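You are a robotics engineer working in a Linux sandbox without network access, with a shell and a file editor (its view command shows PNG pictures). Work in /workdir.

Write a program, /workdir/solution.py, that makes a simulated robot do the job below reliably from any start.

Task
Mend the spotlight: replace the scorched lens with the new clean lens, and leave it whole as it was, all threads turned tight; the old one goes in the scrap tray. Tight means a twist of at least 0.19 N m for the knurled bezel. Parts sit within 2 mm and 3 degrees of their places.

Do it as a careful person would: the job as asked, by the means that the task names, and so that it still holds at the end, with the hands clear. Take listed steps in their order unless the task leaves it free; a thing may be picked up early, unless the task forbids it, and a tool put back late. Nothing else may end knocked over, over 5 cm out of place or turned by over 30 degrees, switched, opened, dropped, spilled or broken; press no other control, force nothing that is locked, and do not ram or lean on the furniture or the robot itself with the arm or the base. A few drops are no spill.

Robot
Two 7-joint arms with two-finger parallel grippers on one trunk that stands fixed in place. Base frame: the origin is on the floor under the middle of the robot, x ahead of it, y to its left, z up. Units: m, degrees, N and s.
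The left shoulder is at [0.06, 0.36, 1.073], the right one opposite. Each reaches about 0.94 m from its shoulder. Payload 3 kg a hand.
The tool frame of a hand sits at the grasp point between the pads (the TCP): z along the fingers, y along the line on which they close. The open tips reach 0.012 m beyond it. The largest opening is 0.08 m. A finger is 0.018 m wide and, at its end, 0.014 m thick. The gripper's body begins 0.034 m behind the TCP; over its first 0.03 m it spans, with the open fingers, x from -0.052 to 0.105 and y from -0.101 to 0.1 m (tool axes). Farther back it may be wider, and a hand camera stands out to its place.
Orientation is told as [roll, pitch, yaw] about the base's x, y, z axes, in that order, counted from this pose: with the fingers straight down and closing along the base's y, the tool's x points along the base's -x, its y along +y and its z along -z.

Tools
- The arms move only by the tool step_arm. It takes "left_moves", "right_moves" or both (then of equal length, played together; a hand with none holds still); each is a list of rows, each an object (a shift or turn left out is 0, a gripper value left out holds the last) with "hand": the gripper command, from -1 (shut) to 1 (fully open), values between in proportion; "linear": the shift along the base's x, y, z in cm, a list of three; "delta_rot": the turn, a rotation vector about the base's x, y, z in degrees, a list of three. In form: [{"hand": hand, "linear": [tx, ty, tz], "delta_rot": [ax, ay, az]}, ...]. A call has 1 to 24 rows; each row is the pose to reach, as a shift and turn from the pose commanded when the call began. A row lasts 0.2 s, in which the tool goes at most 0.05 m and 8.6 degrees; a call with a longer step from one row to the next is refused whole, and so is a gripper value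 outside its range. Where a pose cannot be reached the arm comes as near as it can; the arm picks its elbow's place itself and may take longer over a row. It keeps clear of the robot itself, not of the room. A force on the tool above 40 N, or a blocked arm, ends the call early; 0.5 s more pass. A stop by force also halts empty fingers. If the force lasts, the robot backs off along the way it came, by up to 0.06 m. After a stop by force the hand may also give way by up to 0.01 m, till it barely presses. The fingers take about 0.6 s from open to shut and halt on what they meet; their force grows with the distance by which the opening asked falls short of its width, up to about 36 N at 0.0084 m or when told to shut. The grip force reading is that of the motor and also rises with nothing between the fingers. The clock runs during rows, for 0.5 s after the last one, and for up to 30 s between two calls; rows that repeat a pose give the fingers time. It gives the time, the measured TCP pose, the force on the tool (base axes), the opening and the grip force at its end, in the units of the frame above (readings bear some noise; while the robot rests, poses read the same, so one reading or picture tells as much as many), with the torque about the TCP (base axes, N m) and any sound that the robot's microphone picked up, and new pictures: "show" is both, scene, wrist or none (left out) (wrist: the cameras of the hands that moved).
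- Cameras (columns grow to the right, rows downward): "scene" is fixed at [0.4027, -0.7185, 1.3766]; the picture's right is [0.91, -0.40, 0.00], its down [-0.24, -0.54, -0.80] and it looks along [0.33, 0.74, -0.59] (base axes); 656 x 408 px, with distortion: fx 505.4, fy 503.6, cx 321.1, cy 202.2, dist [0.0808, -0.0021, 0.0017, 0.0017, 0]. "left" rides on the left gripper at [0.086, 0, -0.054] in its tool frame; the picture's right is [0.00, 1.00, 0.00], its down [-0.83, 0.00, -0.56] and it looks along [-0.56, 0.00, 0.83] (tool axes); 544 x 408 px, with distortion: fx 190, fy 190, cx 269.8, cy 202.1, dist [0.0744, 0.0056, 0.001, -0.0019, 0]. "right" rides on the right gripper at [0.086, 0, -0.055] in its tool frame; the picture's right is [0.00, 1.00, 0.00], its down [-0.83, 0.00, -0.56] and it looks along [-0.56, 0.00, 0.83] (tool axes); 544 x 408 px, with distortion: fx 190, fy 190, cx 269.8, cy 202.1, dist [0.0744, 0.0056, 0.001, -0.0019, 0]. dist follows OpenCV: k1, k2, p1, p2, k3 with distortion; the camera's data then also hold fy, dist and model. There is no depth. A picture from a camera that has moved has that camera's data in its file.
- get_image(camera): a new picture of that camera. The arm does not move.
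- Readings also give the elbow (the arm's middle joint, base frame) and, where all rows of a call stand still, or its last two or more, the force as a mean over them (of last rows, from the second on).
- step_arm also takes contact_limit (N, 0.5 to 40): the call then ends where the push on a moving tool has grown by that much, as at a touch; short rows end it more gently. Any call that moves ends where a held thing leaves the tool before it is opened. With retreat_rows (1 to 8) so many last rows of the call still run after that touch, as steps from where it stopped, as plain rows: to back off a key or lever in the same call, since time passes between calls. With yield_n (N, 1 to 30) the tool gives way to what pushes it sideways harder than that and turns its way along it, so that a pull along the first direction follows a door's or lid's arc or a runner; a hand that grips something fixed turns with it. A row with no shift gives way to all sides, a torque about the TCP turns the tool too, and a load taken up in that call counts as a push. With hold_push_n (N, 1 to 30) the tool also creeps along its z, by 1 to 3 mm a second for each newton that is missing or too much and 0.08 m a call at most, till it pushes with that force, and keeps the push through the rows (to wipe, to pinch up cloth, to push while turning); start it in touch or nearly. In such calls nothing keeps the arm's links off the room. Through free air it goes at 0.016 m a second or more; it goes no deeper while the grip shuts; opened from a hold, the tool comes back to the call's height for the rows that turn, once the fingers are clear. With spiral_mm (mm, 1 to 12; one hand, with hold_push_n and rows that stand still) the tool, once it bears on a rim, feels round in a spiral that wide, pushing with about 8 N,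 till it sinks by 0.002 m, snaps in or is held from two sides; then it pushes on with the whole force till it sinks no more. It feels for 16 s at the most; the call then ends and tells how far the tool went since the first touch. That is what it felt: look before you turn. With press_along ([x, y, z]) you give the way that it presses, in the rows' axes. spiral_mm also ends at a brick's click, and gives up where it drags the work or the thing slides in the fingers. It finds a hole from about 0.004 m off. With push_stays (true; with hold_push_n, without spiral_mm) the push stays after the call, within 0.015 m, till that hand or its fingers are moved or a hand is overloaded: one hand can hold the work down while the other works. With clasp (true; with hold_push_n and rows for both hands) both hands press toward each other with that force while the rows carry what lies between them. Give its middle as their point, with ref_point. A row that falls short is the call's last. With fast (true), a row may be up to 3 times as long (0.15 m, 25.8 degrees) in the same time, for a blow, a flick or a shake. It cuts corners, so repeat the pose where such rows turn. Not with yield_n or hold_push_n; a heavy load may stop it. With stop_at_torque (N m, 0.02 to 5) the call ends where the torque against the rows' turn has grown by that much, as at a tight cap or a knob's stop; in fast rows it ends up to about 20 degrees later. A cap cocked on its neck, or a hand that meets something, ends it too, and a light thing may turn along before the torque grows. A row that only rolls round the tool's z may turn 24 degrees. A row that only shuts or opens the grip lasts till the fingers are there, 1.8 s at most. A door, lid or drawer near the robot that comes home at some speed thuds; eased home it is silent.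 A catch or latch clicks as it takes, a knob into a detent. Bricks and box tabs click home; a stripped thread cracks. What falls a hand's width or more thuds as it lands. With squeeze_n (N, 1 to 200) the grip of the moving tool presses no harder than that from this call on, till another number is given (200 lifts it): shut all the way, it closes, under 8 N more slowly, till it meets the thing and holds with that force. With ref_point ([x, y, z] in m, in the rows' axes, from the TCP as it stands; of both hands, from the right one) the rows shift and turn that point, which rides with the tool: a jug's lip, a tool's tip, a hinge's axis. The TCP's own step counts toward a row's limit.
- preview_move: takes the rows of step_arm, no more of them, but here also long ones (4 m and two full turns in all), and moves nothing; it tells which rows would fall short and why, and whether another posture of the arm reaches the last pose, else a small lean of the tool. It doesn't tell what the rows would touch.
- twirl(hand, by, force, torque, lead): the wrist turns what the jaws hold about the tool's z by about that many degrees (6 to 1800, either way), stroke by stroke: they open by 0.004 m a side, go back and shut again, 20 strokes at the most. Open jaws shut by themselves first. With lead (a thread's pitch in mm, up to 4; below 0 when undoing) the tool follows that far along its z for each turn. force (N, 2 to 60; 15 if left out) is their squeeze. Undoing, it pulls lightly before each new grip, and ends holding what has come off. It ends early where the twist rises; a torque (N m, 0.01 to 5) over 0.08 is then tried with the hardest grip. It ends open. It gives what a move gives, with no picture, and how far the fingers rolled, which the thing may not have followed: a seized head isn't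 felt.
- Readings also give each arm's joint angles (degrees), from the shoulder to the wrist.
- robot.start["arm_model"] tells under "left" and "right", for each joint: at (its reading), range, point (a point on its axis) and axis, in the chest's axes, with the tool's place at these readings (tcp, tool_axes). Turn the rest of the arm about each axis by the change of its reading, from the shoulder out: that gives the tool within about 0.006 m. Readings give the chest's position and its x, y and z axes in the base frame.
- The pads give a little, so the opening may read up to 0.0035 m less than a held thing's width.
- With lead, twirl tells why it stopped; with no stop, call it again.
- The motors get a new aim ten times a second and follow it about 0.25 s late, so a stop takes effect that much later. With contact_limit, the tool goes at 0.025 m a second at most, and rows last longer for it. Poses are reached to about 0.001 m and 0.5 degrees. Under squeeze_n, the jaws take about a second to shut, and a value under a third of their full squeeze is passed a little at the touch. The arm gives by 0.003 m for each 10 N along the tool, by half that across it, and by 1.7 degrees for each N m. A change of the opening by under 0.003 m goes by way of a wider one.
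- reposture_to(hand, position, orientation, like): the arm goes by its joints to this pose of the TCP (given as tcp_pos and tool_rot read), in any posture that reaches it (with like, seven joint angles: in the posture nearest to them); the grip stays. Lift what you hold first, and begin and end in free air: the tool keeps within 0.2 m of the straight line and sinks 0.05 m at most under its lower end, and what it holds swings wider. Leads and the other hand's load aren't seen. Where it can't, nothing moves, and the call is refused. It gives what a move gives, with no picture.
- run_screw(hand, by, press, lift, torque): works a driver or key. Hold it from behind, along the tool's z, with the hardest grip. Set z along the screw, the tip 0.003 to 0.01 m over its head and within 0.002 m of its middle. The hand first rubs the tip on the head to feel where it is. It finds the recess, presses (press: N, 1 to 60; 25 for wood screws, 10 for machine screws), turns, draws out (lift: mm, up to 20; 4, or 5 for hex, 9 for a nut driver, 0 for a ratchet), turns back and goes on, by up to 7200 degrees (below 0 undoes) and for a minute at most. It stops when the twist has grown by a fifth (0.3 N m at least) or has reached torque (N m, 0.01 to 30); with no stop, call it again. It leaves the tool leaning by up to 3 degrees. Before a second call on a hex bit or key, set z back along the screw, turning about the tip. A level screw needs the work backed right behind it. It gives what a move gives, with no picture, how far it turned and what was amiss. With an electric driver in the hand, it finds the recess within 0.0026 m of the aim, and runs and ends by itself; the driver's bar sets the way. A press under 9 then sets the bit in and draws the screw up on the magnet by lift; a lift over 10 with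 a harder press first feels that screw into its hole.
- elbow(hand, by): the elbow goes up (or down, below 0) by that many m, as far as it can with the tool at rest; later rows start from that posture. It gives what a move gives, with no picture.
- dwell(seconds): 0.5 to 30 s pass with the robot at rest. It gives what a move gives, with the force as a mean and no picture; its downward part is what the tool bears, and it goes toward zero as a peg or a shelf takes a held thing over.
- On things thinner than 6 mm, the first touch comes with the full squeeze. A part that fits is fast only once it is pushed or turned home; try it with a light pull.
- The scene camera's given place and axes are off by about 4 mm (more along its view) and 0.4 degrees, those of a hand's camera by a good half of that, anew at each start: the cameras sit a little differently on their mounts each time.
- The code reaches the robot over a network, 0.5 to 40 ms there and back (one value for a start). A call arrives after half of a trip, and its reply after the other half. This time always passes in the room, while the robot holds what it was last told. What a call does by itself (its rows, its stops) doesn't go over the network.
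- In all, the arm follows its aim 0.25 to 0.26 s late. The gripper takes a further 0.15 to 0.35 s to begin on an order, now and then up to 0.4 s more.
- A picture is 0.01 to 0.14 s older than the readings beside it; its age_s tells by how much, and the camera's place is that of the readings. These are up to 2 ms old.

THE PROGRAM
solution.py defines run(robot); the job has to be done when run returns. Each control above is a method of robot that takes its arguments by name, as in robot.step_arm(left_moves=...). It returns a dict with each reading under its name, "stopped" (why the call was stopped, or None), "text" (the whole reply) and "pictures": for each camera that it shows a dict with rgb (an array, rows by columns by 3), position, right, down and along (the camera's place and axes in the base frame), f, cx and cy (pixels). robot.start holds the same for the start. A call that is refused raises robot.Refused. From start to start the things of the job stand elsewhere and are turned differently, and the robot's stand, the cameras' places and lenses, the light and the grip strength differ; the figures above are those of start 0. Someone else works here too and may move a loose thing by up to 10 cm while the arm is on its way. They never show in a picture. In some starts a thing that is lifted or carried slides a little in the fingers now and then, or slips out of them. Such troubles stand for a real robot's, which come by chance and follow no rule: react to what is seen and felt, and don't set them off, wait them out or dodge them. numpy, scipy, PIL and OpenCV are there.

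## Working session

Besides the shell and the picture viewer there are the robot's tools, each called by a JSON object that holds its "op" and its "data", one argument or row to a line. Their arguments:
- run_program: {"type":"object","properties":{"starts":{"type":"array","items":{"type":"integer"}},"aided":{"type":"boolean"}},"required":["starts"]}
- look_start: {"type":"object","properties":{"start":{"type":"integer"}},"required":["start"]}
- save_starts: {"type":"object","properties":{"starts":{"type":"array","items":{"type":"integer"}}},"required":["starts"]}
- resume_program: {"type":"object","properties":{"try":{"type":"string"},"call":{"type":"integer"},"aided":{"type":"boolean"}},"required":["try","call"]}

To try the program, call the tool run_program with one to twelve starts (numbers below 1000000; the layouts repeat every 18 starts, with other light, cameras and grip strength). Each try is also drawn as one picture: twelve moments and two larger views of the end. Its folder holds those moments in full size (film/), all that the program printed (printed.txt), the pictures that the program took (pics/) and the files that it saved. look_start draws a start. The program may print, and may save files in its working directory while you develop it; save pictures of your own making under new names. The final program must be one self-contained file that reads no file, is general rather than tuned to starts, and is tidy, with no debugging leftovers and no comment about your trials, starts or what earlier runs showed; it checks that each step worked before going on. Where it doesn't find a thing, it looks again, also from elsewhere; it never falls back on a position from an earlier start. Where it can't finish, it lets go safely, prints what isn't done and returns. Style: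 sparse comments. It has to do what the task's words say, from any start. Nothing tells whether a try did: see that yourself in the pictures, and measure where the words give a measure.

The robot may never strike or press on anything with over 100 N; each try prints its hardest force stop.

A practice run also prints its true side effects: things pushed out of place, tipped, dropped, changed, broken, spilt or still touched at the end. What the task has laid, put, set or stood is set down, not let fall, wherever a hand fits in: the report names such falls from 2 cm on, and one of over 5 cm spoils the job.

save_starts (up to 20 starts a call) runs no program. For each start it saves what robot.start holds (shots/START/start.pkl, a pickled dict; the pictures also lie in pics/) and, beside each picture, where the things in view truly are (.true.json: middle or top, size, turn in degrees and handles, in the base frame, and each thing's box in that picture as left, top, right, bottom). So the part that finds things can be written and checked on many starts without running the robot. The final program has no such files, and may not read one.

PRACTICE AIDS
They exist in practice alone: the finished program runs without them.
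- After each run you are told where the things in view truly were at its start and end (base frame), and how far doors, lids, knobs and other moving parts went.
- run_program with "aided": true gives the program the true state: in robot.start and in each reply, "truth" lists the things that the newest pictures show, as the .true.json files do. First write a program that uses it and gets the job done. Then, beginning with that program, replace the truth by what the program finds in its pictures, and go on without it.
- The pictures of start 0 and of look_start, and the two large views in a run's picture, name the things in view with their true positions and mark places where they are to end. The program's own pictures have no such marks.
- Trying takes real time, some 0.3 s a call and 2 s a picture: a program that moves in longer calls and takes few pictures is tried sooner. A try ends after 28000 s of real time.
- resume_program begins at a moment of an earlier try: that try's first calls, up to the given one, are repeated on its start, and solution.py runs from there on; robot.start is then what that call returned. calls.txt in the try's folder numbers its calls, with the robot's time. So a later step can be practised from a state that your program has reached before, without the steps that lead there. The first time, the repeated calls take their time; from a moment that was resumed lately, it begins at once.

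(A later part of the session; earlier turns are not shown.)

{"op": "resume_program", "data": {
  "try": "003_start3",
  "call": 20,
  "aided": true
}}

```text
start 3: the program ran to its end; ended at 181 s after 31 calls; force stops 1, the hardest at 40 N; side effects: ps lens old is still touched; picture: runs/004_start3/film.png
truly, at the start (base frame, m): clean lens middle [0.668, 0.138, 0.749], turned 85.0 degrees; knurled bezel middle [0.765, -0.01, 0.825], turned -90.0 degrees; scorched lens middle [0.765, -0.01, 0.827], turned -90.0 degrees; scrap top [0.669, -0.17, 0.744], turned -70.0 degrees; yellow plug middle [0.629, -0.302, 0.746], turned -90.0 degrees; red plug middle [0.585, -0.359, 0.746], turned -90.0 degrees; red tape gun middle [0.734, 0.256, 0.769], turned 2.0 degrees; scrap tray middle [0.669, -0.17, 0.752], turned -70.0 degrees; blue plug middle [0.673, -0.314, 0.746], turned -90.0 degrees; glow paint jar middle [0.67, 0.38, 0.767], turned -90.0 degrees; green plug middle [0.717, -0.352, 0.746], turned -90.0 degrees; cobweb pack middle [0.77, 0.38, 0.758], turned -2.0 degrees; marking tape roll middle [0.87, 0.38, 0.752], turned 0.0 degrees; wall kit carton right bottom flap middle [0.63, 0.52, 0.744], turned to -0.0 degrees (shut 90.0, open 0.0); wall kit carton right wall middle [0.715, 0.52, 0.744], turned to 2.0 degrees (shut 90.0, open 0.0)
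truly, at the end (base frame, m): clean lens middle [0.668, 0.138, 0.749], turned 85.0 degrees; knurled bezel middle [0.63, -0.029, 0.753], turned 92.0 degrees; scorched lens middle [0.756, 0.02, 0.849], turned 3.0 degrees; scrap top [0.669, -0.17, 0.744], turned -70.0 degrees; scrap tray middle [0.669, -0.17, 0.752], turned -70.0 degrees; red tape gun middle [0.734, 0.256, 0.769], turned 2.0 degrees; spotlight leaflet middle [1.065, -0.011, 0.873], turned -105.0 degrees; yellow plug middle [0.629, -0.302, 0.746], turned -90.0 degrees; cobweb pack middle [0.77, 0.38, 0.758], turned -2.0 degrees; glow paint jar middle [0.67, 0.38, 0.767], turned -90.0 degrees; green plug middle [0.717, -0.352, 0.746], turned -90.0 degrees; marking tape roll middle [0.87, 0.38, 0.752], turned 0.0 degrees; wall kit carton back bottom flap middle [0.626, 0.55, 0.751], turned to 0.0 degrees (shut 90.0, open 0.0); wall kit carton right bottom flap middle [0.63, 0.52, 0.744], turned to -0.0 degrees (shut 90.0, open 0.0); red plug middle [0.585, -0.359, 0.746], turned -90.0 degrees; wall kit carton right wall middle [0.715, 0.52, 0.744], turned to 2.0 degrees (shut 90.0, open 0.0)
truly, parts that move: wall kit carton right bottom flap turns from 90 (shut) to 0 (open) degrees: -0 at the start, -0 to -0 on the way, -0 at the end; wall kit carton right wall turns from 90 (shut) to 0 (open) degrees: 2 at the start, 2 to 2 on the way, 2 at the end; wall kit carton back bottom flap turns from 90 (shut) to 0 (open) degrees: 0 at the start, 0 to 0 on the way, 0 at the end; wall kit carton back wall turns from 90 (shut) to 0 (open) degrees: 178 at the start, 178 to 178 on the way, 178 at the end; wall kit carton right top flap turns from 90 (shut) to 0 (open) degrees: -0 at the start, -0 to -0 on the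 way, -0 at the end; wall kit carton back top flap turns from 90 (shut) to 0 (open) degrees: 0 at the start, 0 to 0 on the way, 0 at the end
w 0.0801 ff 0.0 j [ 34.4  66.9   9.5  52.8 -10.1  61.  -16.5] stop None
 t 160.1 p [0.6657 0.1354 0.8691] rot [-0.1  0.  59.6] F [-0.8  0.2 -0.4] M [0.01 0.   0.02] w 0.0801 ff 0.0 j [ 33.6  58.9  10.1  57.1  -9.7  64.7 -16.5] stop None
 t 162.2 p [0.6669 0.1373 0.8687] rot [  0.    0.3 119.8] F [-0.9 -0.1  0.3] M [-0.02 -0.04 -0.02] w 0.0801 ff 0.1 j [ 29.2  60.9  18.9  55.1 -18.2  66.5 -73.7] stop None
 t 163.2 p [0.6668 0.1391 0.7995] rot [1.000e-01 2.000e-01 1.195e+02] F [-0.2  0.1  0.8] M [ 0.01  0.02 -0.02] w 0.0801 ff 0.1 j [ 30.2  68.1  17.7  52.2 -18.9  62.1 -73.4] stop None
 t 164.1 p [0.6662 0.1387 0.8677] rot [1.000e-01 3.000e-01 1.196e+02] F [-0.3  0.3 -0.4] M [-0.04  0.04 -0.03] w 0.0801 ff 0.1 j [ 29.4  61.1  18.7  54.9 -18.1  66.5 -73.4] stop None
 t 169.2 p [0.6681 0.1379 0.8694] rot [  0.1   0.1 -60.4] F [0.1 0.3 0.2] M [ 0.02  0.01 -0.01] w 0.0801 ff 0.1 j [43.7 59.9 -8.2 55.   7.8 65.4 96.8] stop None
 t 170.1 p [0.6664 0.1386 0.7993] rot [  0.1   0.1 -60.1] F [0.1 0.3 1.2] M [ 0.    0.02 -0.02] w 0.0801 ff 0.0 j [43.5 66.5 -7.6 53.5  8.1 60.3 96.6] stop None
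 t 171.0 p [0.6668 0.1377 0.8698] rot [  0.1   0.1 -60.1] F [ 0.4  1.3 -0.1] M [-0.01 -0.02  0.01] w 0.0801 ff 0.0 j [43.8 59.4 -8.  55.9  7.6 65.1 96.6] stop None
 t 173.9 p [ 0.7637 -0.0108  0.8328] rot [ 0.1 -0.1 -0.3] F [ 0.   0.4 -0.9] M [-0.01 -0.04 -0.01] w 0.0801 ff 0.1 j [26.2 62.7  0.4 55.  -0.3 62.3 26.8] stop None
grip t 176.4 p [ 0.7632 -0.0102  0.8327] rot [ 0.1 -0.1 -0.3] F [0.4 2.  0.3] M [ 0.03  0.02 -0.01] w 0.0491 ff 14.0 j [26.2 62.7  0.4 54.9 -0.3 62.2 26.9] stop None
["right joints allow a turn about the tool's z of: [100.0, -250.0]"]
 t 177.4 p [ 0.7605 -0.0104  0.8392] rot [-0.5  0.2 -0.4] F [-0.6  1.   1. ] M [-0.01 -0.04  0.02] w 0.042 ff 3.2 j [26.5 61.9  0.2 55.3 -0.6 63.2 27.2] stop stopped in row 1 (right hand): the force on the tool passed its limit at 40 N (the readings are from after the stop); the commanded pose is now the measured one
      knurled bezel [0.63, -0.029, 0.753] 92.0 0 [0.74, 0.765]
      scorched lens [0.765, -0.01, 0.827] -90.0 0 [0.818, 0.836]
      clean lens [0.668, 0.138, 0.749] 85.0 0 [0.74, 0.758]
 t 178.4 p [ 0.7855 -0.0096  0.8598] rot [ 0.   0.5 -0.4] F [ 0.3  0.6 -0.4] M [ 0.02 -0.01  0.01] w 0.0413 ff 13.9 j [25.9 75.9 -0.6 26.5  0.8 78.  26. ] stop None
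 t 181.3 p [0.7556 0.0193 0.8601] rot [ 0.   0.3 89.3] F [ 0.  -0.9 -0.9] M [ 0.04 -0.03  0.03] w 0.0413 ff 13.3 j [ 23.   63.7  11.5  49.8 -11.5  67.5 -56.8] stop None
```

```bash
cd /workdir; head -c 2300 runs/004_start3/printed.txt; ls runs/004_start3/pics | grep right.png; python3 - <<'E'
from PIL import Image
import glob
f=sorted(glob.glob('runs/004_start3/pics/*right.png'))
f=f[-13:]
im=Image.new('RGB',(1600,1600))
for k,x in enumerate(f):
    im.paste(Image.open(x).crop((200,160,340,300)).resize((400,400),Image.BICUBIC),((k%4)*400,(k//4)*400))
im.save('tmp/a.png')
E
```

```text
 t 130.3 p [ 0.7652 -0.0089  0.9204] rot [ 0.   0.1 90.5] F [ 1.2 -0.4 -0.8] M [ 0.01 -0.04 -0.02] w 0.0589 ff 17.2 j [ 20.   57.7  12.7  52.  -11.3  71.3 -60. ] stop None
 t 133.3 p [ 0.6302 -0.0281  0.9211] rot [0.1 0.3 0.4] F [-0.3 -0.5 -0.3] M [ 0.02  0.01 -0.03] w 0.0589 ff 17.7 j [ 3.030e+01  2.880e+01 -1.000e-01  1.009e+02  3.000e-01  5.050e+01
  2.960e+01] stop None
 t 134.6 p [ 0.6316 -0.0284  0.7665] rot [0.  0.1 0.4] F [ 0.1 -0.4  0.1] M [0.01 0.   0.04] w 0.0589 ff 17.0 j [30.1 45.1  0.  99.2  0.1 35.7 29.7] stop None
down t 136.1 p [ 0.6303 -0.0286  0.7562] rot [-0.1  0.1  0.4] F [-0.3 -0.3 -0.5] M [-0.04  0.    0.  ] w 0.0589 ff 18.0 j [30.2 46.3  0.  98.9  0.1 34.9 29.7] stop stopped in row 5 (right hand): the force on the tool changed by as much as was asked; the commanded pose now lies on the row's line, as far along as the tool got
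["right joints allow a turn about the tool's z of: [120.0, -270.0]", "stopped in row 5 (right hand): the force on the tool changed by as much as was asked; the commanded pose now lies on the row's line, as far along as the tool got"]
 t 137.2 p [ 0.6303 -0.0287  0.7562] rot [-0.1  0.2  0.4] F [ 1.2 -0.4 -0.5] M [-0.02 -0.02 -0.05] w 0.0801 ff 0.2 j [30.2 46.3  0.  98.9  0.1 34.9 29.7] stop None
 t 138.3 p [ 0.6294 -0.0308  0.8   ] rot [-0.1  0.1  0.4] F [-1.2  0.4  1. ] M [ 0.   -0.02  0.03] w 0.0801 ff 0.0 j [ 30.1  40.7   0.  101.2   0.   38.2  29.6] stop None
 t 139.4 p [ 0.6276 -0.0299  0.9008] rot [-0.1  0.1  0.4] F [-0.1  0.9 -0.4] M [0.01 0.01 0.01] w 0.0801 ff 0.0 j [ 3.010e+01  3.000e+01  1.000e-01  1.023e+02 -1.000e-01  4.790e+01
  2.990e+01] stop None
 t 141.4 p [ 0.7652 -0.0102  0.8579] rot [-0.1  0.1 -0.1] F [0.2 0.9 0.3] M [-0.02 -0.01 -0.01] w 0.0801 ff 0.0 j [26.6 61.3 -0.3 53.7  0.3 65.1 26.4] stop None
 t 145.1 p [ 0.7648 -0.0103  0.8598] rot [ 0.   0.1 89.5] F [0.7 0.2 0.3] M [0.04 0.01 0.  ] w 0.0801 ff 0.1 j [ 19.4  61.6  13.1  54.  -12.8  65.6 -58.4] stop None
 t 147.8 p [ 0.7648 -0.0102  0.8592] rot [1.000e-01 1.000e-01 1.698e+02] F [ 0.  -0.6 -0.8] M [ 0.02  0.01 -0.02] w 0.0801 ff 0.1 j [  13.8   63.5   24.3   53.6  -23.8   67.  -134.9] stop None
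 t 154.1 p [0.6676 0.1378 0.8724] rot [ 0.2  0.  -0.3] F [ 0.  -0.3  1. ] M [-0.01  0.01  0.  ] w 0.0801 ff 0.1 j [38.8 59.2  0.9 55.4 -0.7 65.3 3028_right.png
035_right.png
037_right.png
038_right.png
040_right.png
045_right.png
048_right.png
052_right.png
055_right.png
059_right.png
061_right.png
062_right.png
063_right.png
064_right.png
```

View /workdir/tmp/a.png

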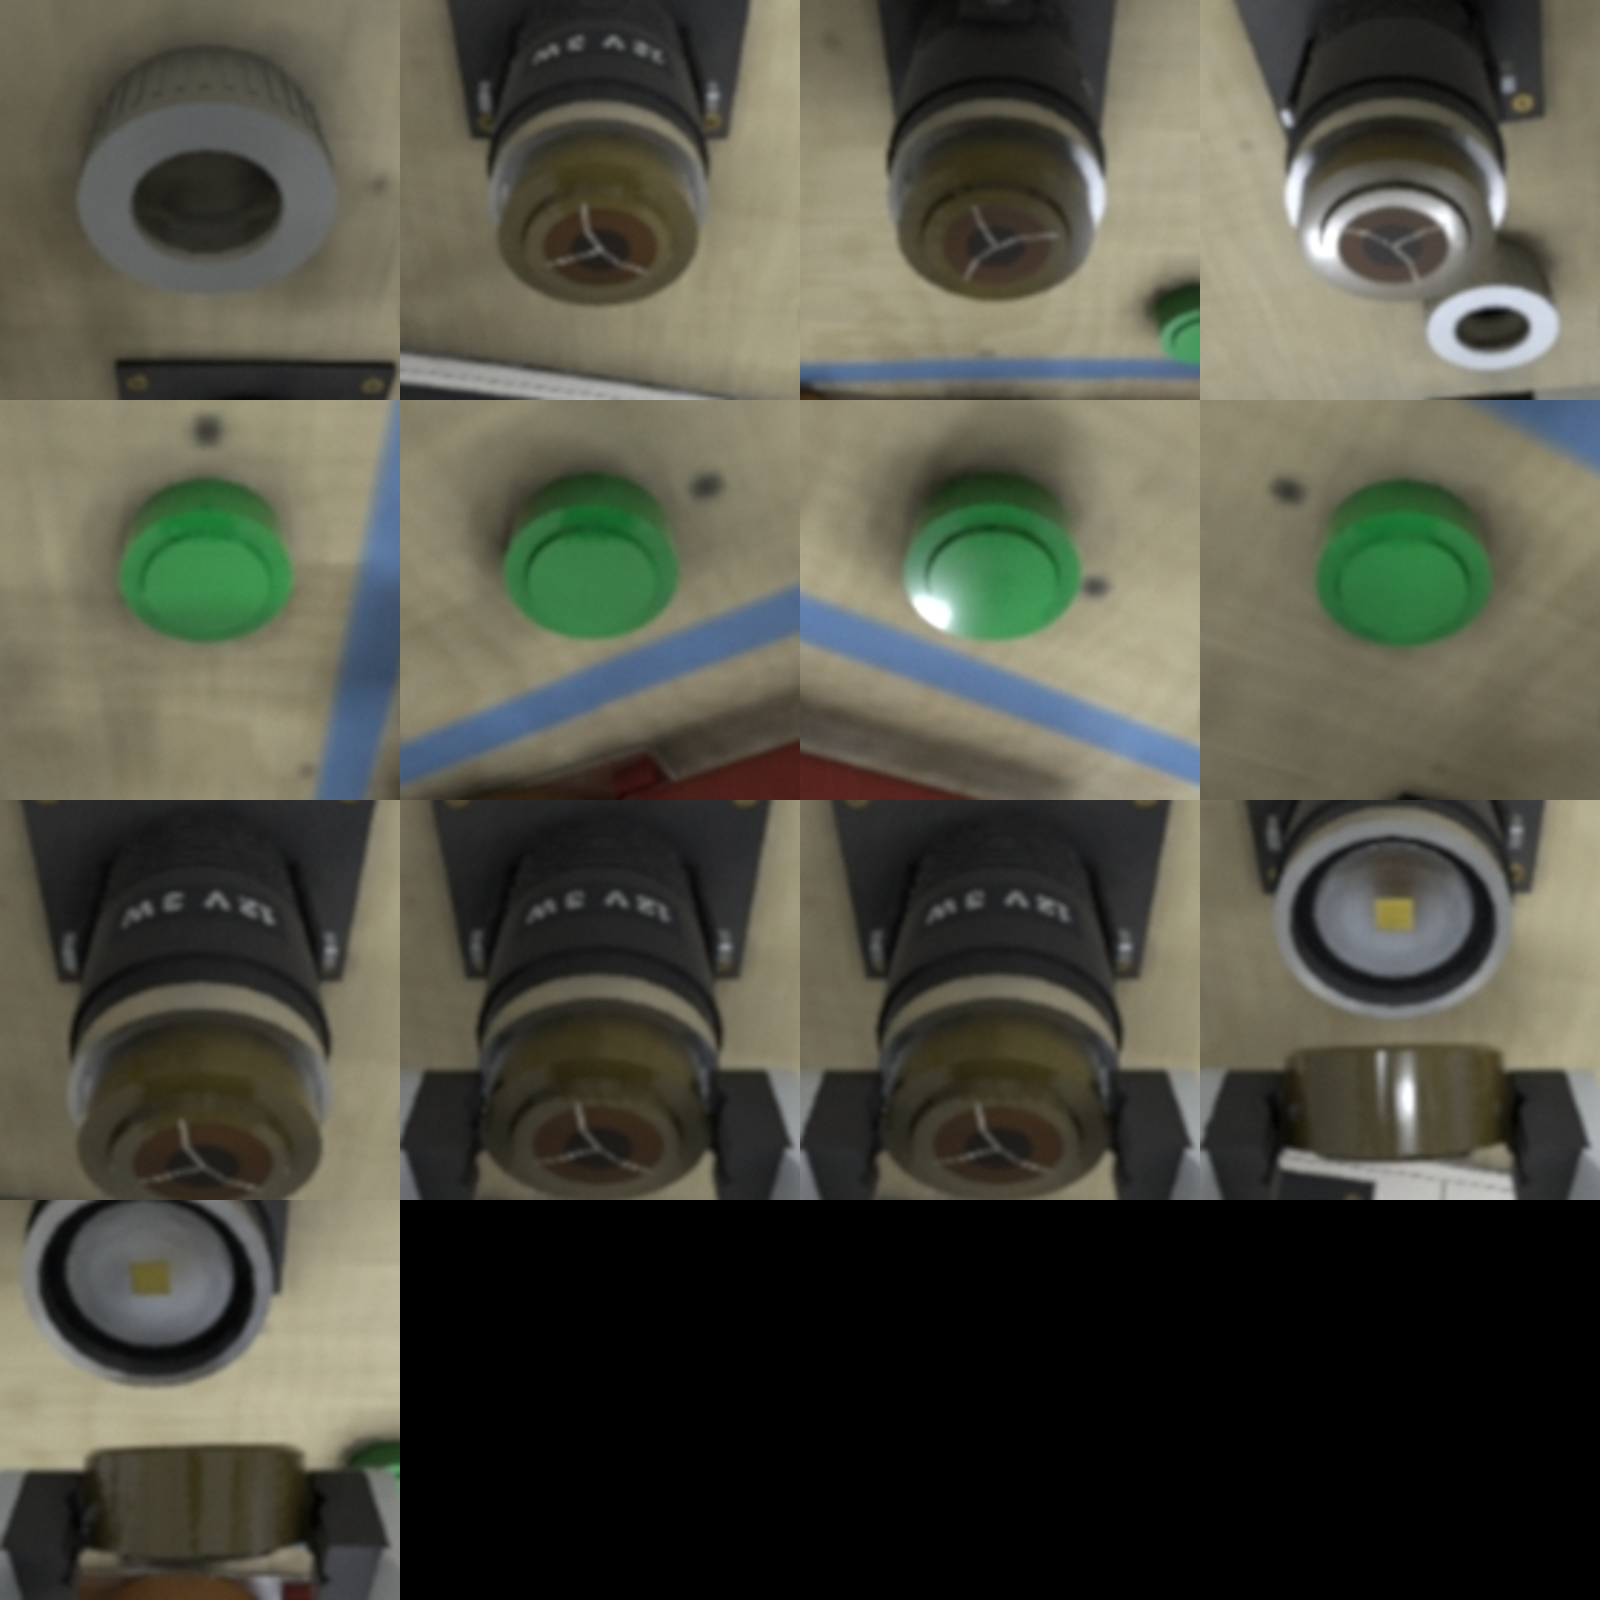

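```bash
cd /workdir; cat > lib0.py <<'E'
import numpy as np, cv2, pickle, json, time
from scipy.spatial.transform import Rotation as Rot
np.set_printoptions(suppress=True,linewidth=200,precision=4)
LOG=open('log.txt','w')
def say(*a):
    print(*a,file=LOG); LOG.flush()
R0=np.diag([-1.,1.,-1.])
def rot_of(rpy): return Rot.from_euler('xyz',rpy,degrees=True).as_matrix()@R0
def short(r):
    return [l for l in r['text'].split('\n') if not l.startswith(('left','right','chest','t:'))]
class Arm:
    def __init__(s,robot,side,r):
        s.robot=robot; s.side=side; s.r=r; s.sync()
    def g(s,k): return np.array(s.r[s.side+'_'+k])
    def sync(s):
        s.p=s.g('tcp_pos'); s.R=rot_of(s.g('tool_rot'))
    def log(s,tag=''):
        r=s.r
        say(tag,'t',r['t'],'p',s.g('tcp_pos'),s.g('tool_rot'),'F',s.g('contact_force'),'M',s.g('moment'),'w',s.g('gripper_width'),'ff',s.g('finger_force'),short(r))
    def go(s,p=None,rpy=None,hand=None,step=0.04,astep=8,hold=0,**kw):
        p=s.p.copy() if p is None else np.array(p,float)
        R=s.R if rpy is None else rot_of(rpy)
        d=p-s.p; rv=Rot.from_matrix(R@s.R.T).as_rotvec(degrees=True)
        n=max(1,int(np.ceil(max(np.linalg.norm(d)/step,np.linalg.norm(rv)/astep))))
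        if n+hold>24:
            mid=Rot.from_rotvec(rv/2,degrees=True).as_matrix()@s.R
            k2={k:v for k,v in kw.items() if k!='show'}
            s.go(s.p+d/2,Rot.from_matrix(mid@R0.T).as_euler('xyz',degrees=True),hand,step,astep,**k2)
            return s.go(p,Rot.from_matrix(R@R0.T).as_euler('xyz',degrees=True),hand,step,astep,hold,**kw)
        rows=[]
        for i in list(range(1,n+1))+[n]*hold:
            row={'linear':list(d*100*i/n),'delta_rot':list(rv*i/n)}
            if hand is not None: row['hand']=hand
            rows.append(row)
        s.r=s.robot.step_arm(**{s.side+'_moves':rows},**kw)
        s.p=p; s.R=R
        if s.r['stopped']: s.sync()
        return s.r
    def fine(s,p,rpy=None,n=3,tag='fine'):
        for i in range(n):
            e=np.array(p)-s.g('tcp_pos')
            R=s.R if rpy is None else rot_of(rpy)@rot_of(s.g('tool_rot')).T@s.R
            s.go(s.p+e,Rot.from_matrix(R@R0.T).as_euler('xyz',degrees=True))
            if tag: s.log(tag)
    def call(s,name,**kw):
        s.r=getattr(s.robot,name)(**kw); s.sync(); return s.r
def truth(r,name):
    for x in r.get('truth'):
        if x['name']==name: return x
def tt(robot,cam='right'):
    r=robot.get_image(camera=cam)
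    for n in ('knurled bezel','scorched lens','clean lens'):
        t=truth(r,n)
        if t: say('     ',n,t['centre'],t['yaw'],t['tilt'],t['foot_top_z'])
E
cat lib0.py > solution.py; cat >> solution.py <<'E'
def run(robot):
    r=robot.start
    b=np.array([0.765,-0.01]); l=np.array([0.668,0.138]); tr=[0.669,-0.17]
    A=Arm(robot,'right',r)
    A.go([b[0],b[1],0.92],[0,0,90])
    A.go([0.63,-0.03,0.92],[0,0,0]); A.log()
    A.go([0.63,-0.03,0.765]); A.log()
    A.r=robot.dwell(seconds=0.5); A.log('dwell')
    A.r=robot.dwell(seconds=2); A.log('dwell')
    A.go(); A.log('null')
    A.go(); A.log('null')
    A.fine([0.63,-0.03,0.765],[0,0,0],4)
    A.go(A.p-[0,0,0.02],contact_limit=3,step=0.002); A.log('down')
    A.go(hand=1); A.log()
    A.go([0.63,-0.03,0.88]); A.log()
    A.go([b[0],b[1],0.87],[0,0,0]); A.log()
    A.go([b[0],b[1],0.845],[0,0,0],hand=0.2); A.log()
    A.fine([b[0],b[1],0.845],[0,0,0],3)
    A.go(A.p-[0,0,0.02],contact_limit=3,step=0.002); A.log('neck touch')
    A.go(A.p+[0,0,0.0015]); A.log()
    A.go(hand=-1,squeeze_n=20); A.log('grip')
    A.go(A.p+[0,0,0.03],step=0.01,show='wrist'); A.log()
    tt(robot)
    A.go([tr[0],tr[1],0.87],[0,0,20]); A.log()
    A.go([tr[0],tr[1],0.775],[0,0,20]); A.log()
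    A.go(A.p-[0,0,0.03],contact_limit=3,step=0.002,show='wrist'); A.log('tray')
    A.go(hand=0.4); A.log()
    A.go([tr[0],tr[1],0.87],[0,0,20],show='wrist'); A.log()
    A.go([l[0],l[1],0.88],[0,0,0],hand=1); A.log()
    A.go([l[0],l[1],0.77],[0,0,0]); A.log()
    A.fine([l[0],l[1],0.77],[0,0,0],2)
    A.go(A.p-[0,0,0.03],contact_limit=3,step=0.002); A.log('table touch')
    A.go(A.p+[0,0,0.006]); A.log()
    A.fine([l[0],l[1],0.758],[0,0,0],2)
    A.go(hand=-1,squeeze_n=20); A.log('grip')
    A.go([l[0],l[1],0.87],show='wrist'); A.log()
    A.go([b[0],b[1],0.87],show='wrist'); A.log()
    A.go([b[0],b[1],0.848]); A.log()
    A.fine([b[0],b[1],0.846],[0,0,0],3)
    tt(robot)
E
```

```text
(no output)
```

{"op": "resume_program", "data": {
  "try": "003_start3",
  "call": 20,
  "aided": true
}}

```text
start 3: the program ran to its end; ended at 181 s after 45 calls; force stops 0; side effects: ps lens is still touched; picture: runs/005_start3/film.png
truly, at the start (base frame, m): clean lens middle [0.668, 0.138, 0.749], turned 85.0 degrees; knurled bezel middle [0.765, -0.01, 0.825], turned -90.0 degrees; scorched lens middle [0.765, -0.01, 0.827], turned -90.0 degrees; scrap top [0.669, -0.17, 0.744], turned -70.0 degrees; yellow plug middle [0.629, -0.302, 0.746], turned -90.0 degrees; red plug middle [0.585, -0.359, 0.746], turned -90.0 degrees; red tape gun middle [0.734, 0.256, 0.769], turned 2.0 degrees; scrap tray middle [0.669, -0.17, 0.752], turned -70.0 degrees; blue plug middle [0.673, -0.314, 0.746], turned -90.0 degrees; glow paint jar middle [0.67, 0.38, 0.767], turned -90.0 degrees; green plug middle [0.717, -0.352, 0.746], turned -90.0 degrees; cobweb pack middle [0.77, 0.38, 0.758], turned -2.0 degrees; marking tape roll middle [0.87, 0.38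, 0.752], turned 0.0 degrees; wall kit carton right bottom flap middle [0.63, 0.52, 0.744], turned to -0.0 degrees (shut 90.0, open 0.0); wall kit carton right wall middle [0.715, 0.52, 0.744], turned to 2.0 degrees (shut 90.0, open 0.0)
truly, at the end (base frame, m): clean lens middle [0.766, -0.009, 0.837], turned 85.0 degrees; knurled bezel middle [0.63, -0.03, 0.753], turned 91.0 degrees; scorched lens middle [0.67, -0.17, 0.753], turned -70.0 degrees; scrap top [0.669, -0.17, 0.744], turned -70.0 degrees; scrap tray middle [0.669, -0.17, 0.752], turned -70.0 degrees; red tape gun middle [0.734, 0.256, 0.769], turned 2.0 degrees; spotlight leaflet middle [1.065, -0.011, 0.873], turned -105.0 degrees; blue plug middle [0.673, -0.314, 0.746], turned -90.0 degrees; yellow plug middle [0.629, -0.302, 0.746], turned -90.0 degrees; green plug middle [0.717, -0.352, 0.746], turned -90.0 degrees; cobweb pack middle [0.77, 0.38, 0.758], turned -2.0 degrees; wall kit carton back bottom flap middle [0.626, 0.55, 0.751], turned to 0.0 degrees (shut 90.0, open 0.0); red plug middle [0.585, -0.359, 0.746], turned -90.0 degrees; glow paint jar middle [0.67, 0.38, 0.767], turned -90.0 degrees; marking tape roll middle [0.87, 0.38, 0.752], turned 0.0 degrees; wall kit carton back wall middle [0.715, 0.55, 0.751], turned to 178.0 degrees (shut 90.0, open 0.0)
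truly, parts that move: wall kit carton right bottom flap turns from 90 (shut) to 0 (open) degrees: -0 at the start, -0 to -0 on the way, -0 at the end; wall kit carton right wall turns from 90 (shut) to 0 (open) degrees: 2 at the start, 2 to 2 on the way, 2 at the end; wall kit carton back bottom flap turns from 90 (shut) to 0 (open) degrees: 0 at the start, 0 to 0 on the way, 0 at the end; wall kit carton back wall turns from 90 (shut) to 0 (open) degrees: 178 at the start, 178 to 178 on the way, 178 at the end; wall kit carton back top flap turns from 90 (shut) to 0 (open) degrees: 0 at the start, 0 to 0 on the way, 0 at the end
```

```bash
cd /workdir; d=$(ls -d runs/* | tail -1); cut -c1-260 $d/log.txt; tail -1 $d/calls.txt
```

```text
 t 133.3 p [ 0.6302 -0.0281  0.9211] [0.1 0.3 0.4] F [-0.3 -0.5 -0.3] M [ 0.02  0.01 -0.03] w 0.0589 ff 17.7 []
 t 134.6 p [ 0.6316 -0.0284  0.7665] [0.  0.1 0.4] F [ 0.1 -0.4  0.1] M [0.01 0.   0.04] w 0.0589 ff 17.0 []
dwell t 135.7 p [ 0.6304 -0.0289  0.7659] [0.  0.1 0.4] F [-0.4  0.  -0.3] M [-0.01  0.03 -0.03] w 0.0589 ff 17.5 []
dwell t 138.2 p [ 0.6304 -0.0289  0.7659] [0.  0.1 0.4] F [-0.5 -0.4 -1.8] M [-0.02  0.    0.  ] w 0.0589 ff 17.9 []
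null t 138.9 p [ 0.6304 -0.0289  0.7659] [0.  0.1 0.4] F [ 0.8  0.2 -0.4] M [-0.04  0.   -0.03] w 0.0589 ff 16.8 []
null t 139.6 p [ 0.6304 -0.0289  0.7659] [0.  0.1 0.4] F [-0.8 -0.3  0.4] M [ 0.01 -0.01 -0.03] w 0.0589 ff 17.4 []
fine t 140.3 p [ 0.6304 -0.0299  0.7658] [ 0.   0.2 -0.1] F [0.2 0.2 0.5] M [ 0.01 -0.02 -0.01] w 0.0589 ff 17.2 []
fine t 141.0 p [ 0.6289 -0.03    0.7645] [-0.1 -0.3 -0.1] F [-0.1  0.2 -0.3] M [ 0.   -0.02 -0.01] w 0.0589 ff 17.5 []
fine t 141.7 p [ 0.6306 -0.0298  0.7653] [ 0.   0.1 -0.1] F [-0.2  0.4 -1.3] M [ 0.01  0.03 -0.04] w 0.0589 ff 17.1 []
fine t 142.4 p [ 0.6304 -0.0299  0.7642] [ 0.   0.2 -0.1] F [ 0.6 -0.2 -0.5] M [ 0.01  0.03 -0.01] w 0.0589 ff 17.4 []
down t 144.2 p [ 0.63   -0.0298  0.7563] [-0.1  0.2 -0.1] F [-0.3 -0.2 -0.9] M [0.02 0.01 0.01] w 0.0589 ff 17.0 ["stopped in row 6 (right hand): the force on the tool changed by as much as was asked; the commanded pose now lies on the row's line, as far along
 t 145.3 p [ 0.63   -0.0298  0.7563] [-0.1  0.2 -0.1] F [ 0.   0.2 -1. ] M [0.   0.01 0.01] w 0.0801 ff 0.1 []
 t 146.6 p [ 0.6288 -0.0309  0.8811] [ 0.  -0.1 -0.1] F [ 0.7 -0.7  0.2] M [ 0.    0.02 -0.01] w 0.0801 ff 0.1 []
 t 148.1 p [ 0.7669 -0.0091  0.8708] [ 0.   0.  -0.1] F [-0.3 -0.4  0.5] M [0.02 0.01 0.  ] w 0.0801 ff 0.0 []
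 t 149.3 p [ 0.7648 -0.0094  0.8465] [ 0.  -0.3 -0.1] F [ 0.3  0.3 -0.5] M [-0.01  0.    0.01] w 0.061 ff 0.0 []
fine t 150.0 p [ 0.765  -0.0106  0.8443] [ 0.   0.2 -0.1] F [-1.1 -0.2  0.9] M [-0.01 -0.02  0.04] w 0.0477 ff 0.1 []
fine t 150.8 p [ 0.7653 -0.0106  0.8459] [ 0.  -0.2  0.3] F [ 0.  -0.3 -0.2] M [-0.02  0.02  0.  ] w 0.0477 ff 0.1 []
fine t 151.5 p [ 0.7647 -0.0092  0.8446] [ 0.  -0.2  0.3] F [-0.1  1.  -0.2] M [-0.01  0.03  0.01] w 0.0477 ff 0.0 []
neck touch t 153.3 p [ 0.7643 -0.0099  0.8364] [ 0.  -0.2  0.3] F [-0.2  0.5  0.9] M [-0.01  0.03  0.01] w 0.0477 ff 0.1 ["stopped in row 6 (right hand): the force on the tool changed by as much as was asked; the commanded pose now lies on the row's line, as f
 t 154.0 p [ 0.7641 -0.01    0.8374] [ 0.  -0.2  0.3] F [-0.1 -1.1 -0.3] M [-0.03  0.    0.  ] w 0.0477 ff 0.0 []
grip t 155.5 p [ 0.7644 -0.01    0.8377] [0.  0.1 0. ] F [ 0.3  0.8 -0.5] M [ 0.02 -0.02  0.  ] w 0.0413 ff 17.3 []
 t 156.8 p [ 0.7635 -0.009   0.8678] [0.  0.1 0. ] F [ 0.3  0.  -1.1] M [ 0.03 -0.03  0.02] w 0.0408 ff 20.5 []
      knurled bezel [0.63, -0.03, 0.753] 91.0 0 [0.74, 0.765]
      scorched lens [0.764, -0.009, 0.858] -90.0 0 [0.849, 0.867]
      clean lens [0.668, 0.138, 0.749] 85.0 0 [0.74, 0.758]
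 t 158.4 p [ 0.6694 -0.1699  0.8704] [ 0.1  0.3 19.5] F [-0.9  0.3  0. ] M [-0.02  0.01  0.  ] w 0.0408 ff 21.0 []
 t 159.5 p [ 0.6688 -0.1696  0.7751] [ 0.1  0.4 19.6] F [-0.3  0.1  0.4] M [ 0.01 -0.01  0.02] w 0.0408 ff 20.8 []
tray t 161.6 p [ 0.6692 -0.1698  0.7637] [ 0.1  0.5 19.6] F [ 0.3 -0.2 -0.3] M [ 0.01 -0.02 -0.02] w 0.0408 ff 20.8 ["stopped in row 8 (right hand): the force on the tool changed by as much as was asked; the commanded pose now lies on the row's line, as far al
 t 162.5 p [ 0.6691 -0.1698  0.7636] [ 0.1  0.5 19.6] F [-0.1 -0.8 -0.7] M [ 0.   -0.01  0.01] w 0.0559 ff 0.0 []
 t 163.6 p [ 0.6695 -0.1695  0.8697] [-0.1 -0.2 20.1] F [ 0.8 -0.1 -0.7] M [-0.01  0.04 -0.01] w 0.0559 ff 0.1 []
 t 165.8 p [0.6674 0.1366 0.8787] [-0.1 -0.2 -0.2] F [ 0.5 -0.5 -0.2] M [0.04 0.04 0.05] w 0.0799 ff 0.0 []
 t 166.8 p [0.667  0.1366 0.7699] [ 0.2 -0.1  0. ] F [ 0.1 -0.2  1. ] M [ 0.02 -0.02 -0.03] w 0.0799 ff 0.0 []
fine t 167.6 p [0.6678 0.1381 0.7693] [ 0.2 -0.1 -0.1] F [ 0.4  0.3 -0.6] M [-0.03 -0.01  0.01] w 0.0799 ff 0.0 []
fine t 168.3 p [0.6689 0.1383 0.771 ] [-0.3 -0.2  0. ] F [-0.5 -1.  -0.5] M [ 0.02 -0.04  0.  ] w 0.0799 ff 0.0 []
table touch t 171.0 p [0.6695 0.139  0.7528] [-0.3 -0.2 -0.1] F [-0.3 -0.3  0.4] M [ 0.01  0.01 -0.02] w 0.0799 ff 0.2 ["stopped in row 11 (right hand): the force on the tool changed by as much as was asked; the commanded pose now lies on the row's line, as fa
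 t 171.7 p [0.6693 0.139  0.7581] [-0.3 -0.2  0. ] F [ 0.4 -0.1  0.8] M [-0.01  0.01  0.03] w 0.0799 ff 0.1 []
fine t 172.4 p [0.6677 0.1381 0.7576] [0.  0.2 0. ] F [ 0.2 -0.6  0.1] M [ 0.02 -0.03 -0.01] w 0.0799 ff 0.1 []
fine t 173.1 p [0.6682 0.1385 0.7584] [0.  0.1 0. ] F [ 0.2  0.6 -0.1] M [0.01 0.01 0.05] w 0.0799 ff 0.1 []
grip t 175.8 p [0.6682 0.1385 0.7583] [0.  0.1 0. ] F [-0.2  0.3  0.4] M [-0.03  0.01  0.02] w 0.0409 ff 20.6 []
 t 176.9 p [0.6675 0.1366 0.8691] [-0.1  0.2  0. ] F [-0.4  0.1 -0.8] M [ 0.04  0.01 -0.01] w 0.0409 ff 20.3 []
 t 178.4 p [ 0.7656 -0.0093  0.8683] [0.1 0.2 0. ] F [ 0.1  0.9 -0.4] M [-0.03 -0.01 -0.02] w 0.0409 ff 20.6 []
 t 179.1 p [ 0.7659 -0.0095  0.8476] [0. 0. 0.] F [-0.2 -1.  -0.9] M [-0.02 -0.01 -0.04] w 0.0409 ff 20.5 []
fine t 179.8 p [ 0.7646 -0.0102  0.846 ] [0.  0.1 0. ] F [ 0.9  0.3 -0.3] M [ 0.   -0.01  0.  ] w 0.0409 ff 20.0 []
fine t 180.6 p [ 0.7644 -0.0102  0.8455] [0.  0.1 0. ] F [-0.2  0.9 -0.5] M [-0.04 -0.04 -0.01] w 0.0409 ff 20.6 []
fine t 181.3 p [ 0.7654 -0.0092  0.8469] [ 0.  -0.4  0. ] F [ 0.2  0.4 -0.2] M [-0.01  0.    0.02] w 0.0409 ff 20.4 []
      knurled bezel [0.63, -0.03, 0.753] 91.0 0 [0.74, 0.765]
      scorched lens [0.67, -0.17, 0.753] -70.0 0 [0.744, 0.762]
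      clean lens [0.766, -0.009, 0.837] 85.0 1 [0.828, 0.847]
65 181.3 s get_image
```

```bash
cd /workdir; cat lib0.py > solution.py; cat >> solution.py <<'E'
def run(robot):
    r=robot.start
    b=np.array([0.765,-0.01])
    A=Arm(robot,'right',r)
    for dx,dy in [(0,0),(0,1),(0,-1),(1,0),(-1,0),(0,2),(2,0),(0,-3),(-3,0)]:
        tgt=np.array([b[0]+dx*1e-3,b[1]+dy*1e-3,0.846])
        A.go(tgt)
        for k in range(4):
            e=tgt-A.g('tcp_pos')
            if np.linalg.norm(e[:2])<0.0004: break
            A.go(A.p+0.6*e*[1,1,0])
        A.log(f'== {dx} {dy} k={k}')
        A.go(A.p-[0,0,0.014],contact_limit=4,step=0.001); A.r['text']=''; A.log('down')
        if A.g('tcp_pos')[2]>0.839:
            A.go(hold_push_n=8,spiral_mm=4,hold=2); A.sync(); A.log('spiral')
            tt(robot)
        A.go(A.p+[0,0,0.010],step=0.004)
    tt(robot)
E
```

```text
(no output)
```

{"op": "resume_program", "data": {
  "try": "005_start3",
  "call": 65,
  "aided": true
}}

```text
start 3: the program ran to its end; ended at 262 s after 60 calls; force stops 0; side effects: ps lens is still touched; picture: runs/006_start3/film.png
truly, at the start (base frame, m): clean lens middle [0.668, 0.138, 0.749], turned 85.0 degrees; knurled bezel middle [0.765, -0.01, 0.825], turned -90.0 degrees; scorched lens middle [0.765, -0.01, 0.827], turned -90.0 degrees; scrap top [0.669, -0.17, 0.744], turned -70.0 degrees; yellow plug middle [0.629, -0.302, 0.746], turned -90.0 degrees; red plug middle [0.585, -0.359, 0.746], turned -90.0 degrees; red tape gun middle [0.734, 0.256, 0.769], turned 2.0 degrees; scrap tray middle [0.669, -0.17, 0.752], turned -70.0 degrees; blue plug middle [0.673, -0.314, 0.746], turned -90.0 degrees; glow paint jar middle [0.67, 0.38, 0.767],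 turned -90.0 degrees; green plug middle [0.717, -0.352, 0.746], turned -90.0 degrees; cobweb pack middle [0.77, 0.38, 0.758], turned -2.0 degrees; marking tape roll middle [0.87, 0.38, 0.752], turned 0.0 degrees; wall kit carton right bottom flap middle [0.63, 0.52, 0.744], turned to -0.0 degrees (shut 90.0, open 0.0); wall kit carton right wall middle [0.715, 0.52, 0.744], turned to 2.0 degrees (shut 90.0, open 0.0)
truly, at the end (base frame, m): clean lens middle [0.765, -0.01, 0.837], turned 86.0 degrees; knurled bezel middle [0.63, -0.03, 0.753], turned 91.0 degrees; scorched lens middle [0.67, -0.17, 0.753], turned -70.0 degrees; scrap top [0.669, -0.17, 0.744], turned -70.0 degrees; scrap tray middle [0.669, -0.17, 0.752], turned -70.0 degrees; red tape gun middle [0.734, 0.256, 0.769], turned 2.0 degrees; spotlight leaflet middle [1.065, -0.011, 0.873], turned -105.0 degrees; blue plug middle [0.673, -0.314, 0.746], turned -90.0 degrees; yellow plug middle [0.629, -0.302, 0.746], turned -90.0 degrees; green plug middle [0.717, -0.352, 0.746], turned -90.0 degrees; cobweb pack middle [0.77, 0.38, 0.758], turned -2.0 degrees; wall kit carton back bottom flap middle [0.626, 0.55, 0.751], turned to 0.0 degrees (shut 90.0, open 0.0); red plug middle [0.585, -0.359, 0.746], turned -90.0 degrees; glow paint jar middle [0.67, 0.38, 0.767], turned -90.0 degrees; marking tape roll middle [0.87, 0.38, 0.752], turned 0.0 degrees; wall kit carton back wall middle [0.715, 0.55, 0.751], turned to 178.0 degrees (shut 90.0, open 0.0)
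truly, parts that move: wall kit carton right bottom flap turns from 90 (shut) to 0 (open) degrees: -0 at the start, -0 to -0 on the way, -0 at the end; wall kit carton right wall turns from 90 (shut) to 0 (open) degrees: 2 at the start, 2 to 2 on the way, 2 at the end; wall kit carton back bottom flap turns from 90 (shut) to 0 (open) degrees: 0 at the start, 0 to 0 on the way, 0 at the end; wall kit carton back wall turns from 90 (shut) to 0 (open) degrees: 178 at the start, 178 to 178 on the way, 178 at the end; wall kit carton back top flap turns from 90 (shut) to 0 (open) degrees: 0 at the start, 0 to 0 on the way, 0 at the end
```

```bash
cd /workdir; d=$(ls -d runs/* | tail -1); grep -v -e bezel -e scorched $d/log.txt | cut -c1-360; tail -1 $d/calls.txt
```

```text
== 0 0 k=3 t 184.8 p [ 0.7646 -0.0105  0.8463] [ 0.  -0.4  0. ] F [-0.7 -0.4 -0.2] M [0.   0.04 0.01] w 0.0409 ff 20.4 []
down t 188.3 p [ 0.7645 -0.0093  0.8365] [ 0.  -0.3  0. ] F [-0.4  0.1  0.1] M [-0.02 -0.01 -0.02] w 0.0409 ff 19.7 ['']
== 0 1 k=3 t 192.9 p [ 0.7656 -0.0091  0.8455] [ 0.  -0.4  0. ] F [-0.2  0.  -0.4] M [-0.01  0.04 -0.03] w 0.0409 ff 20.5 []
down t 194.6 p [ 0.7654 -0.0085  0.8419] [ 0.  -0.4  0. ] F [ 0.5 -0.7  0. ] M [ 0.04 -0.01 -0.04] w 0.0409 ff 20.7 ['']
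spiral t 197.4 p [ 0.7647 -0.0094  0.8362] [-0.1  0.1  0.5] F [ 0.4 -1.8  0.4] M [ 0.05 -0.04 -0.01] w 0.0409 ff 20.4 ['the right tool went since the first touch: [-0.001, -0.0006, -0.005]', 'stopped in row 3 (right hand): it sank and bears again, or is held from two sides; the commanded pose is now the measured one']
      clean lens [0.765, -0.01, 0.827] 85.0 0 [0.818, 0.836]
== 0 -1 k=3 t 201.3 p [ 0.7651 -0.0112  0.8458] [-0.1  0.1  0.4] F [ 1.  -0.1 -0.7] M [-0.01 -0.01 -0.01] w 0.0409 ff 20.9 []
down t 204.6 p [ 0.7654 -0.0104  0.8363] [-0.1  0.1  0.4] F [-0.5  0.7 -0.5] M [0.04 0.   0.02] w 0.0409 ff 19.8 ['']
== 1 0 k=2 t 207.8 p [ 0.7657 -0.01    0.8451] [-0.1  0.1  0.4] F [-1.   0.3 -0.3] M [0.   0.02 0.01] w 0.0409 ff 21.0 []
down t 210.8 p [ 0.7654 -0.0098  0.8363] [-0.1  0.1  0.4] F [-0.2  0.1 -0.2] M [ 0.   -0.04  0.01] w 0.0409 ff 20.5 ['']
== -1 0 k=2 t 214.0 p [ 0.7643 -0.0099  0.8461] [-0.1  0.1  0.4] F [-0.1  0.7  0.9] M [-0.03 -0.02 -0.01] w 0.0409 ff 20.7 []
down t 216.5 p [ 0.7643 -0.0103  0.8411] [-0.1  0.1  0.4] F [1.4 0.6 1.1] M [ 0.    0.02 -0.01] w 0.0409 ff 20.6 ['']
spiral t 222.3 p [ 0.7656 -0.0103  0.8362] [0.  0.  1.8] F [-0.5 -0.9  1.8] M [ 0.05  0.   -0.04] w 0.0409 ff 20.9 ['the right tool went since the first touch: [0.0012, 0.0001, 0.0]', 'stopped in row 3 (right hand): it sank and bears again, or is held from two sides; the commanded pose is now the measured one']
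      clean lens [0.766, -0.01, 0.827] 87.0 0 [0.818, 0.836]
== 0 2 k=0 t 224.1 p [ 0.7654 -0.008   0.8456] [0.  0.  1.8] F [-0.3 -0.1 -0.3] M [ 0.05 -0.01  0.  ] w 0.0409 ff 20.4 []
down t 226.1 p [ 0.766  -0.0071  0.8422] [0.  0.  1.8] F [ 0.2 -0.7  0. ] M [0.04 0.   0.  ] w 0.0409 ff 20.3 ['']
spiral t 229.9 p [ 0.7645 -0.0095  0.8363] [0.  0.  1.8] F [ 0.  -0.5  1.3] M [-0.01  0.03  0.01] w 0.0409 ff 20.7 ['the right tool went since the first touch: [-0.002, -0.0028, -0.0059]', 'stopped in row 3 (right hand): it sank and bears again, or is held from two sides; the commanded pose is now the measured one']
      clean lens [0.764, -0.01, 0.827] 87.0 0 [0.818, 0.836]
== 2 0 k=1 t 232.4 p [ 0.7671 -0.0103  0.8458] [ 0.  -0.1  1.8] F [-0.2  0.5 -0.4] M [ 0.    0.03 -0.01] w 0.0409 ff 20.5 []
down t 234.7 p [ 0.7674 -0.0089  0.8421] [ 0.  -0.1  1.8] F [ 0.5 -0.6  0.5] M [-0.01  0.    0.01] w 0.0409 ff 19.9 ['']
spiral t 239.1 p [ 0.7653 -0.0105  0.8364] [0.  0.5 1.8] F [-0.5  1.2  1.4] M [ 0.   -0.01  0.  ] w 0.0409 ff 20.1 ['the right tool went since the first touch: [-0.0023, -0.0011, -0.0056]', 'stopped in row 3 (right hand): it sank and bears again, or is held from two sides; the commanded pose is now the measured one']
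      clean lens [0.765, -0.011, 0.827] 86.0 0 [0.818, 0.836]
== 0 -3 k=3 t 243.8 p [ 0.7651 -0.0136  0.8465] [0.  0.4 1.8] F [ 0.  -0.8 -0.3] M [0.   0.03 0.06] w 0.0409 ff 21.1 []
down t 245.9 p [ 0.7648 -0.0137  0.8419] [0.  0.5 1.8] F [-0.5  0.3  0.9] M [ 0.03  0.01 -0.02] w 0.0409 ff 20.7 ['']
spiral t 250.4 p [ 0.7653 -0.01    0.8363] [ 0.  -0.3  1.7] F [-0.2  0.3  1.6] M [-0.05 -0.02  0.  ] w 0.0409 ff 20.8 ['the right tool went since the first touch: [0.0, 0.0034, -0.0058]', 'stopped in row 3 (right hand): it sank and bears again, or is held from two sides; the commanded pose is now the measured one']
      clean lens [0.765, -0.01, 0.827] 86.0 1 [0.818, 0.837]
== -3 0 k=0 t 252.2 p [ 0.7619 -0.0102  0.8462] [ 0.  -0.3  1.7] F [ 0.3  0.1 -0.2] M [0.01 0.   0.01] w 0.0409 ff 20.2 []
down t 254.4 p [ 0.762  -0.01    0.8416] [ 0.  -0.2  1.7] F [ 0. -1.  0.] M [ 0.02  0.01 -0.01] w 0.0409 ff 20.7 ['']
spiral t 260.7 p [ 0.7649 -0.0095  0.8365] [ 0.2 -0.9  2.3] F [ 0.  -1.4 -0.1] M [-0.01  0.    0.  ] w 0.0409 ff 20.5 ['the right tool went since the first touch: [0.003, 0.0005, -0.0052]', 'stopped in row 3 (right hand): it sank and bears again, or is held from two sides; the commanded pose is now the measured one']
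      clean lens [0.765, -0.01, 0.828] 86.0 2 [0.818, 0.837]
      clean lens [0.765, -0.01, 0.837] 86.0 2 [0.828, 0.847]
125 261.9 s get_image
```

```bash
cd /workdir; cat lib0.py > solution.py; cat >> solution.py <<'E'
def run(robot):
    r=robot.start
    b=np.array([0.765,-0.01])
    A=Arm(robot,'right',r)
    A.go(A.p-[0,0,0.014],contact_limit=4,step=0.001); A.r['text']=''; A.log('down')
    A.go(hold_push_n=8,spiral_mm=4,hold=2); A.sync(); A.log('spiral')
    A.go(hand=0.5); A.log()
    A.go([b[0],b[1],0.86],[0,0,0],hand=1,show='wrist'); A.log()
    tt(robot)
    A.go([0.63,-0.03,0.87]); A.go([0.63,-0.03,0.757]);
    A.fine([0.63,-0.03,0.756],[0,0,0],1)
    A.go(hand=-1,squeeze_n=25); A.log('grip')
    A.go([0.63,-0.03,0.88],show='wrist'); A.go([b[0],b[1],0.88],show='wrist'); A.go([b[0],b[1],0.858]); A.log()
    tt(robot)
    for dx,dy in [(0,0),(0,1),(1,0),(0,-2),(-2,0),(0,4),(4,0)]:
        tgt=np.array([b[0]+dx*1e-3,b[1]+dy*1e-3,0.856])
        A.go(tgt)
        for k in range(4):
            e=tgt-A.g('tcp_pos')
            if np.linalg.norm(e[:2])<0.0004: break
            A.go(A.p+0.6*e*[1,1,0])
        A.log(f'== {dx} {dy} k={k}')
        A.go(A.p-[0,0,0.03],contact_limit=4,step=0.0015); A.r['text']=''; A.log('down')
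        tt(robot)
        A.go(hold_push_n=8,spiral_mm=4,hold=2); A.sync(); A.log('spiral')
        tt(robot)
        A.go([A.p[0],A.p[1],0.856],step=0.003,contact_limit=10); A.log('up')
    tt(robot)
E
```

```text
(no output)
```

{"op": "resume_program", "data": {
  "try": "005_start3",
  "call": 65,
  "aided": true
}}

```text
start 3: the program ran to its end; ended at 301 s after 81 calls; force stops 1, the hardest at 40 N; side effects: ps bezel is still touched; picture: runs/007_start3/film.png
truly, at the start (base frame, m): clean lens middle [0.668, 0.138, 0.749], turned 85.0 degrees; knurled bezel middle [0.765, -0.01, 0.825], turned -90.0 degrees; scorched lens middle [0.765, -0.01, 0.827], turned -90.0 degrees; scrap top [0.669, -0.17, 0.744], turned -70.0 degrees; yellow plug middle [0.629, -0.302, 0.746], turned -90.0 degrees; red plug middle [0.585, -0.359, 0.746], turned -90.0 degrees; red tape gun middle [0.734, 0.256, 0.769], turned 2.0 degrees; scrap tray middle [0.669, -0.17, 0.752], turned -70.0 degrees; blue plug middle [0.673, -0.314, 0.746], turned -90.0 degrees; glow paint jar middle [0.67, 0.38, 0.767], turned -90.0 degrees; green plug middle [0.717, -0.352, 0.746], turned -90.0 degrees; cobweb pack middle [0.77, 0.38, 0.758], turned -2.0 degrees; marking tape roll middle [0.87, 0.38, 0.752], turned 0.0 degrees; wall kit carton right bottom flap middle [0.63, 0.52, 0.744], turned to -0.0 degrees (shut 90.0, open 0.0); wall kit carton right wall middle [0.715, 0.52, 0.744], turned to 2.0 degrees (shut 90.0, open 0.0)
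truly, at the end (base frame, m): clean lens middle [0.764, -0.01, 0.827], turned 92.0 degrees; knurled bezel middle [0.766, -0.01, 0.851], turned 105.0 degrees; scorched lens middle [0.67, -0.17, 0.753], turned -70.0 degrees; scrap top [0.669, -0.17, 0.744], turned -70.0 degrees; scrap tray middle [0.669, -0.17, 0.752], turned -70.0 degrees; red tape gun middle [0.734, 0.256, 0.769], turned 2.0 degrees; spotlight leaflet middle [1.065, -0.011, 0.873], turned -105.0 degrees; blue plug middle [0.673, -0.314, 0.746], turned -90.0 degrees; yellow plug middle [0.629, -0.302, 0.746], turned -90.0 degrees; green plug middle [0.717, -0.352, 0.746], turned -90.0 degrees; cobweb pack middle [0.77, 0.38, 0.758], turned -2.0 degrees; wall kit carton back bottom flap middle [0.626, 0.55, 0.751], turned to 0.0 degrees (shut 90.0, open 0.0); glow paint jar middle [0.67, 0.38, 0.767], turned -90.0 degrees; red plug middle [0.585, -0.359, 0.746], turned -90.0 degrees; marking tape roll middle [0.87, 0.38, 0.752], turned 0.0 degrees; wall kit carton back wall middle [0.715, 0.55, 0.751], turned to 178.0 degrees (shut 90.0, open 0.0)
truly, parts that move: wall kit carton right bottom flap turns from 90 (shut) to 0 (open) degrees: -0 at the start, -0 to -0 on the way, -0 at the end; wall kit carton right wall turns from 90 (shut) to 0 (open) degrees: 2 at the start, 2 to 2 on the way, 2 at the end; wall kit carton back bottom flap turns from 90 (shut) to 0 (open) degrees: 0 at the start, 0 to 0 on the way, 0 at the end; wall kit carton back wall turns from 90 (shut) to 0 (open) degrees: 178 at the start, 178 to 178 on the way, 178 at the end
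```

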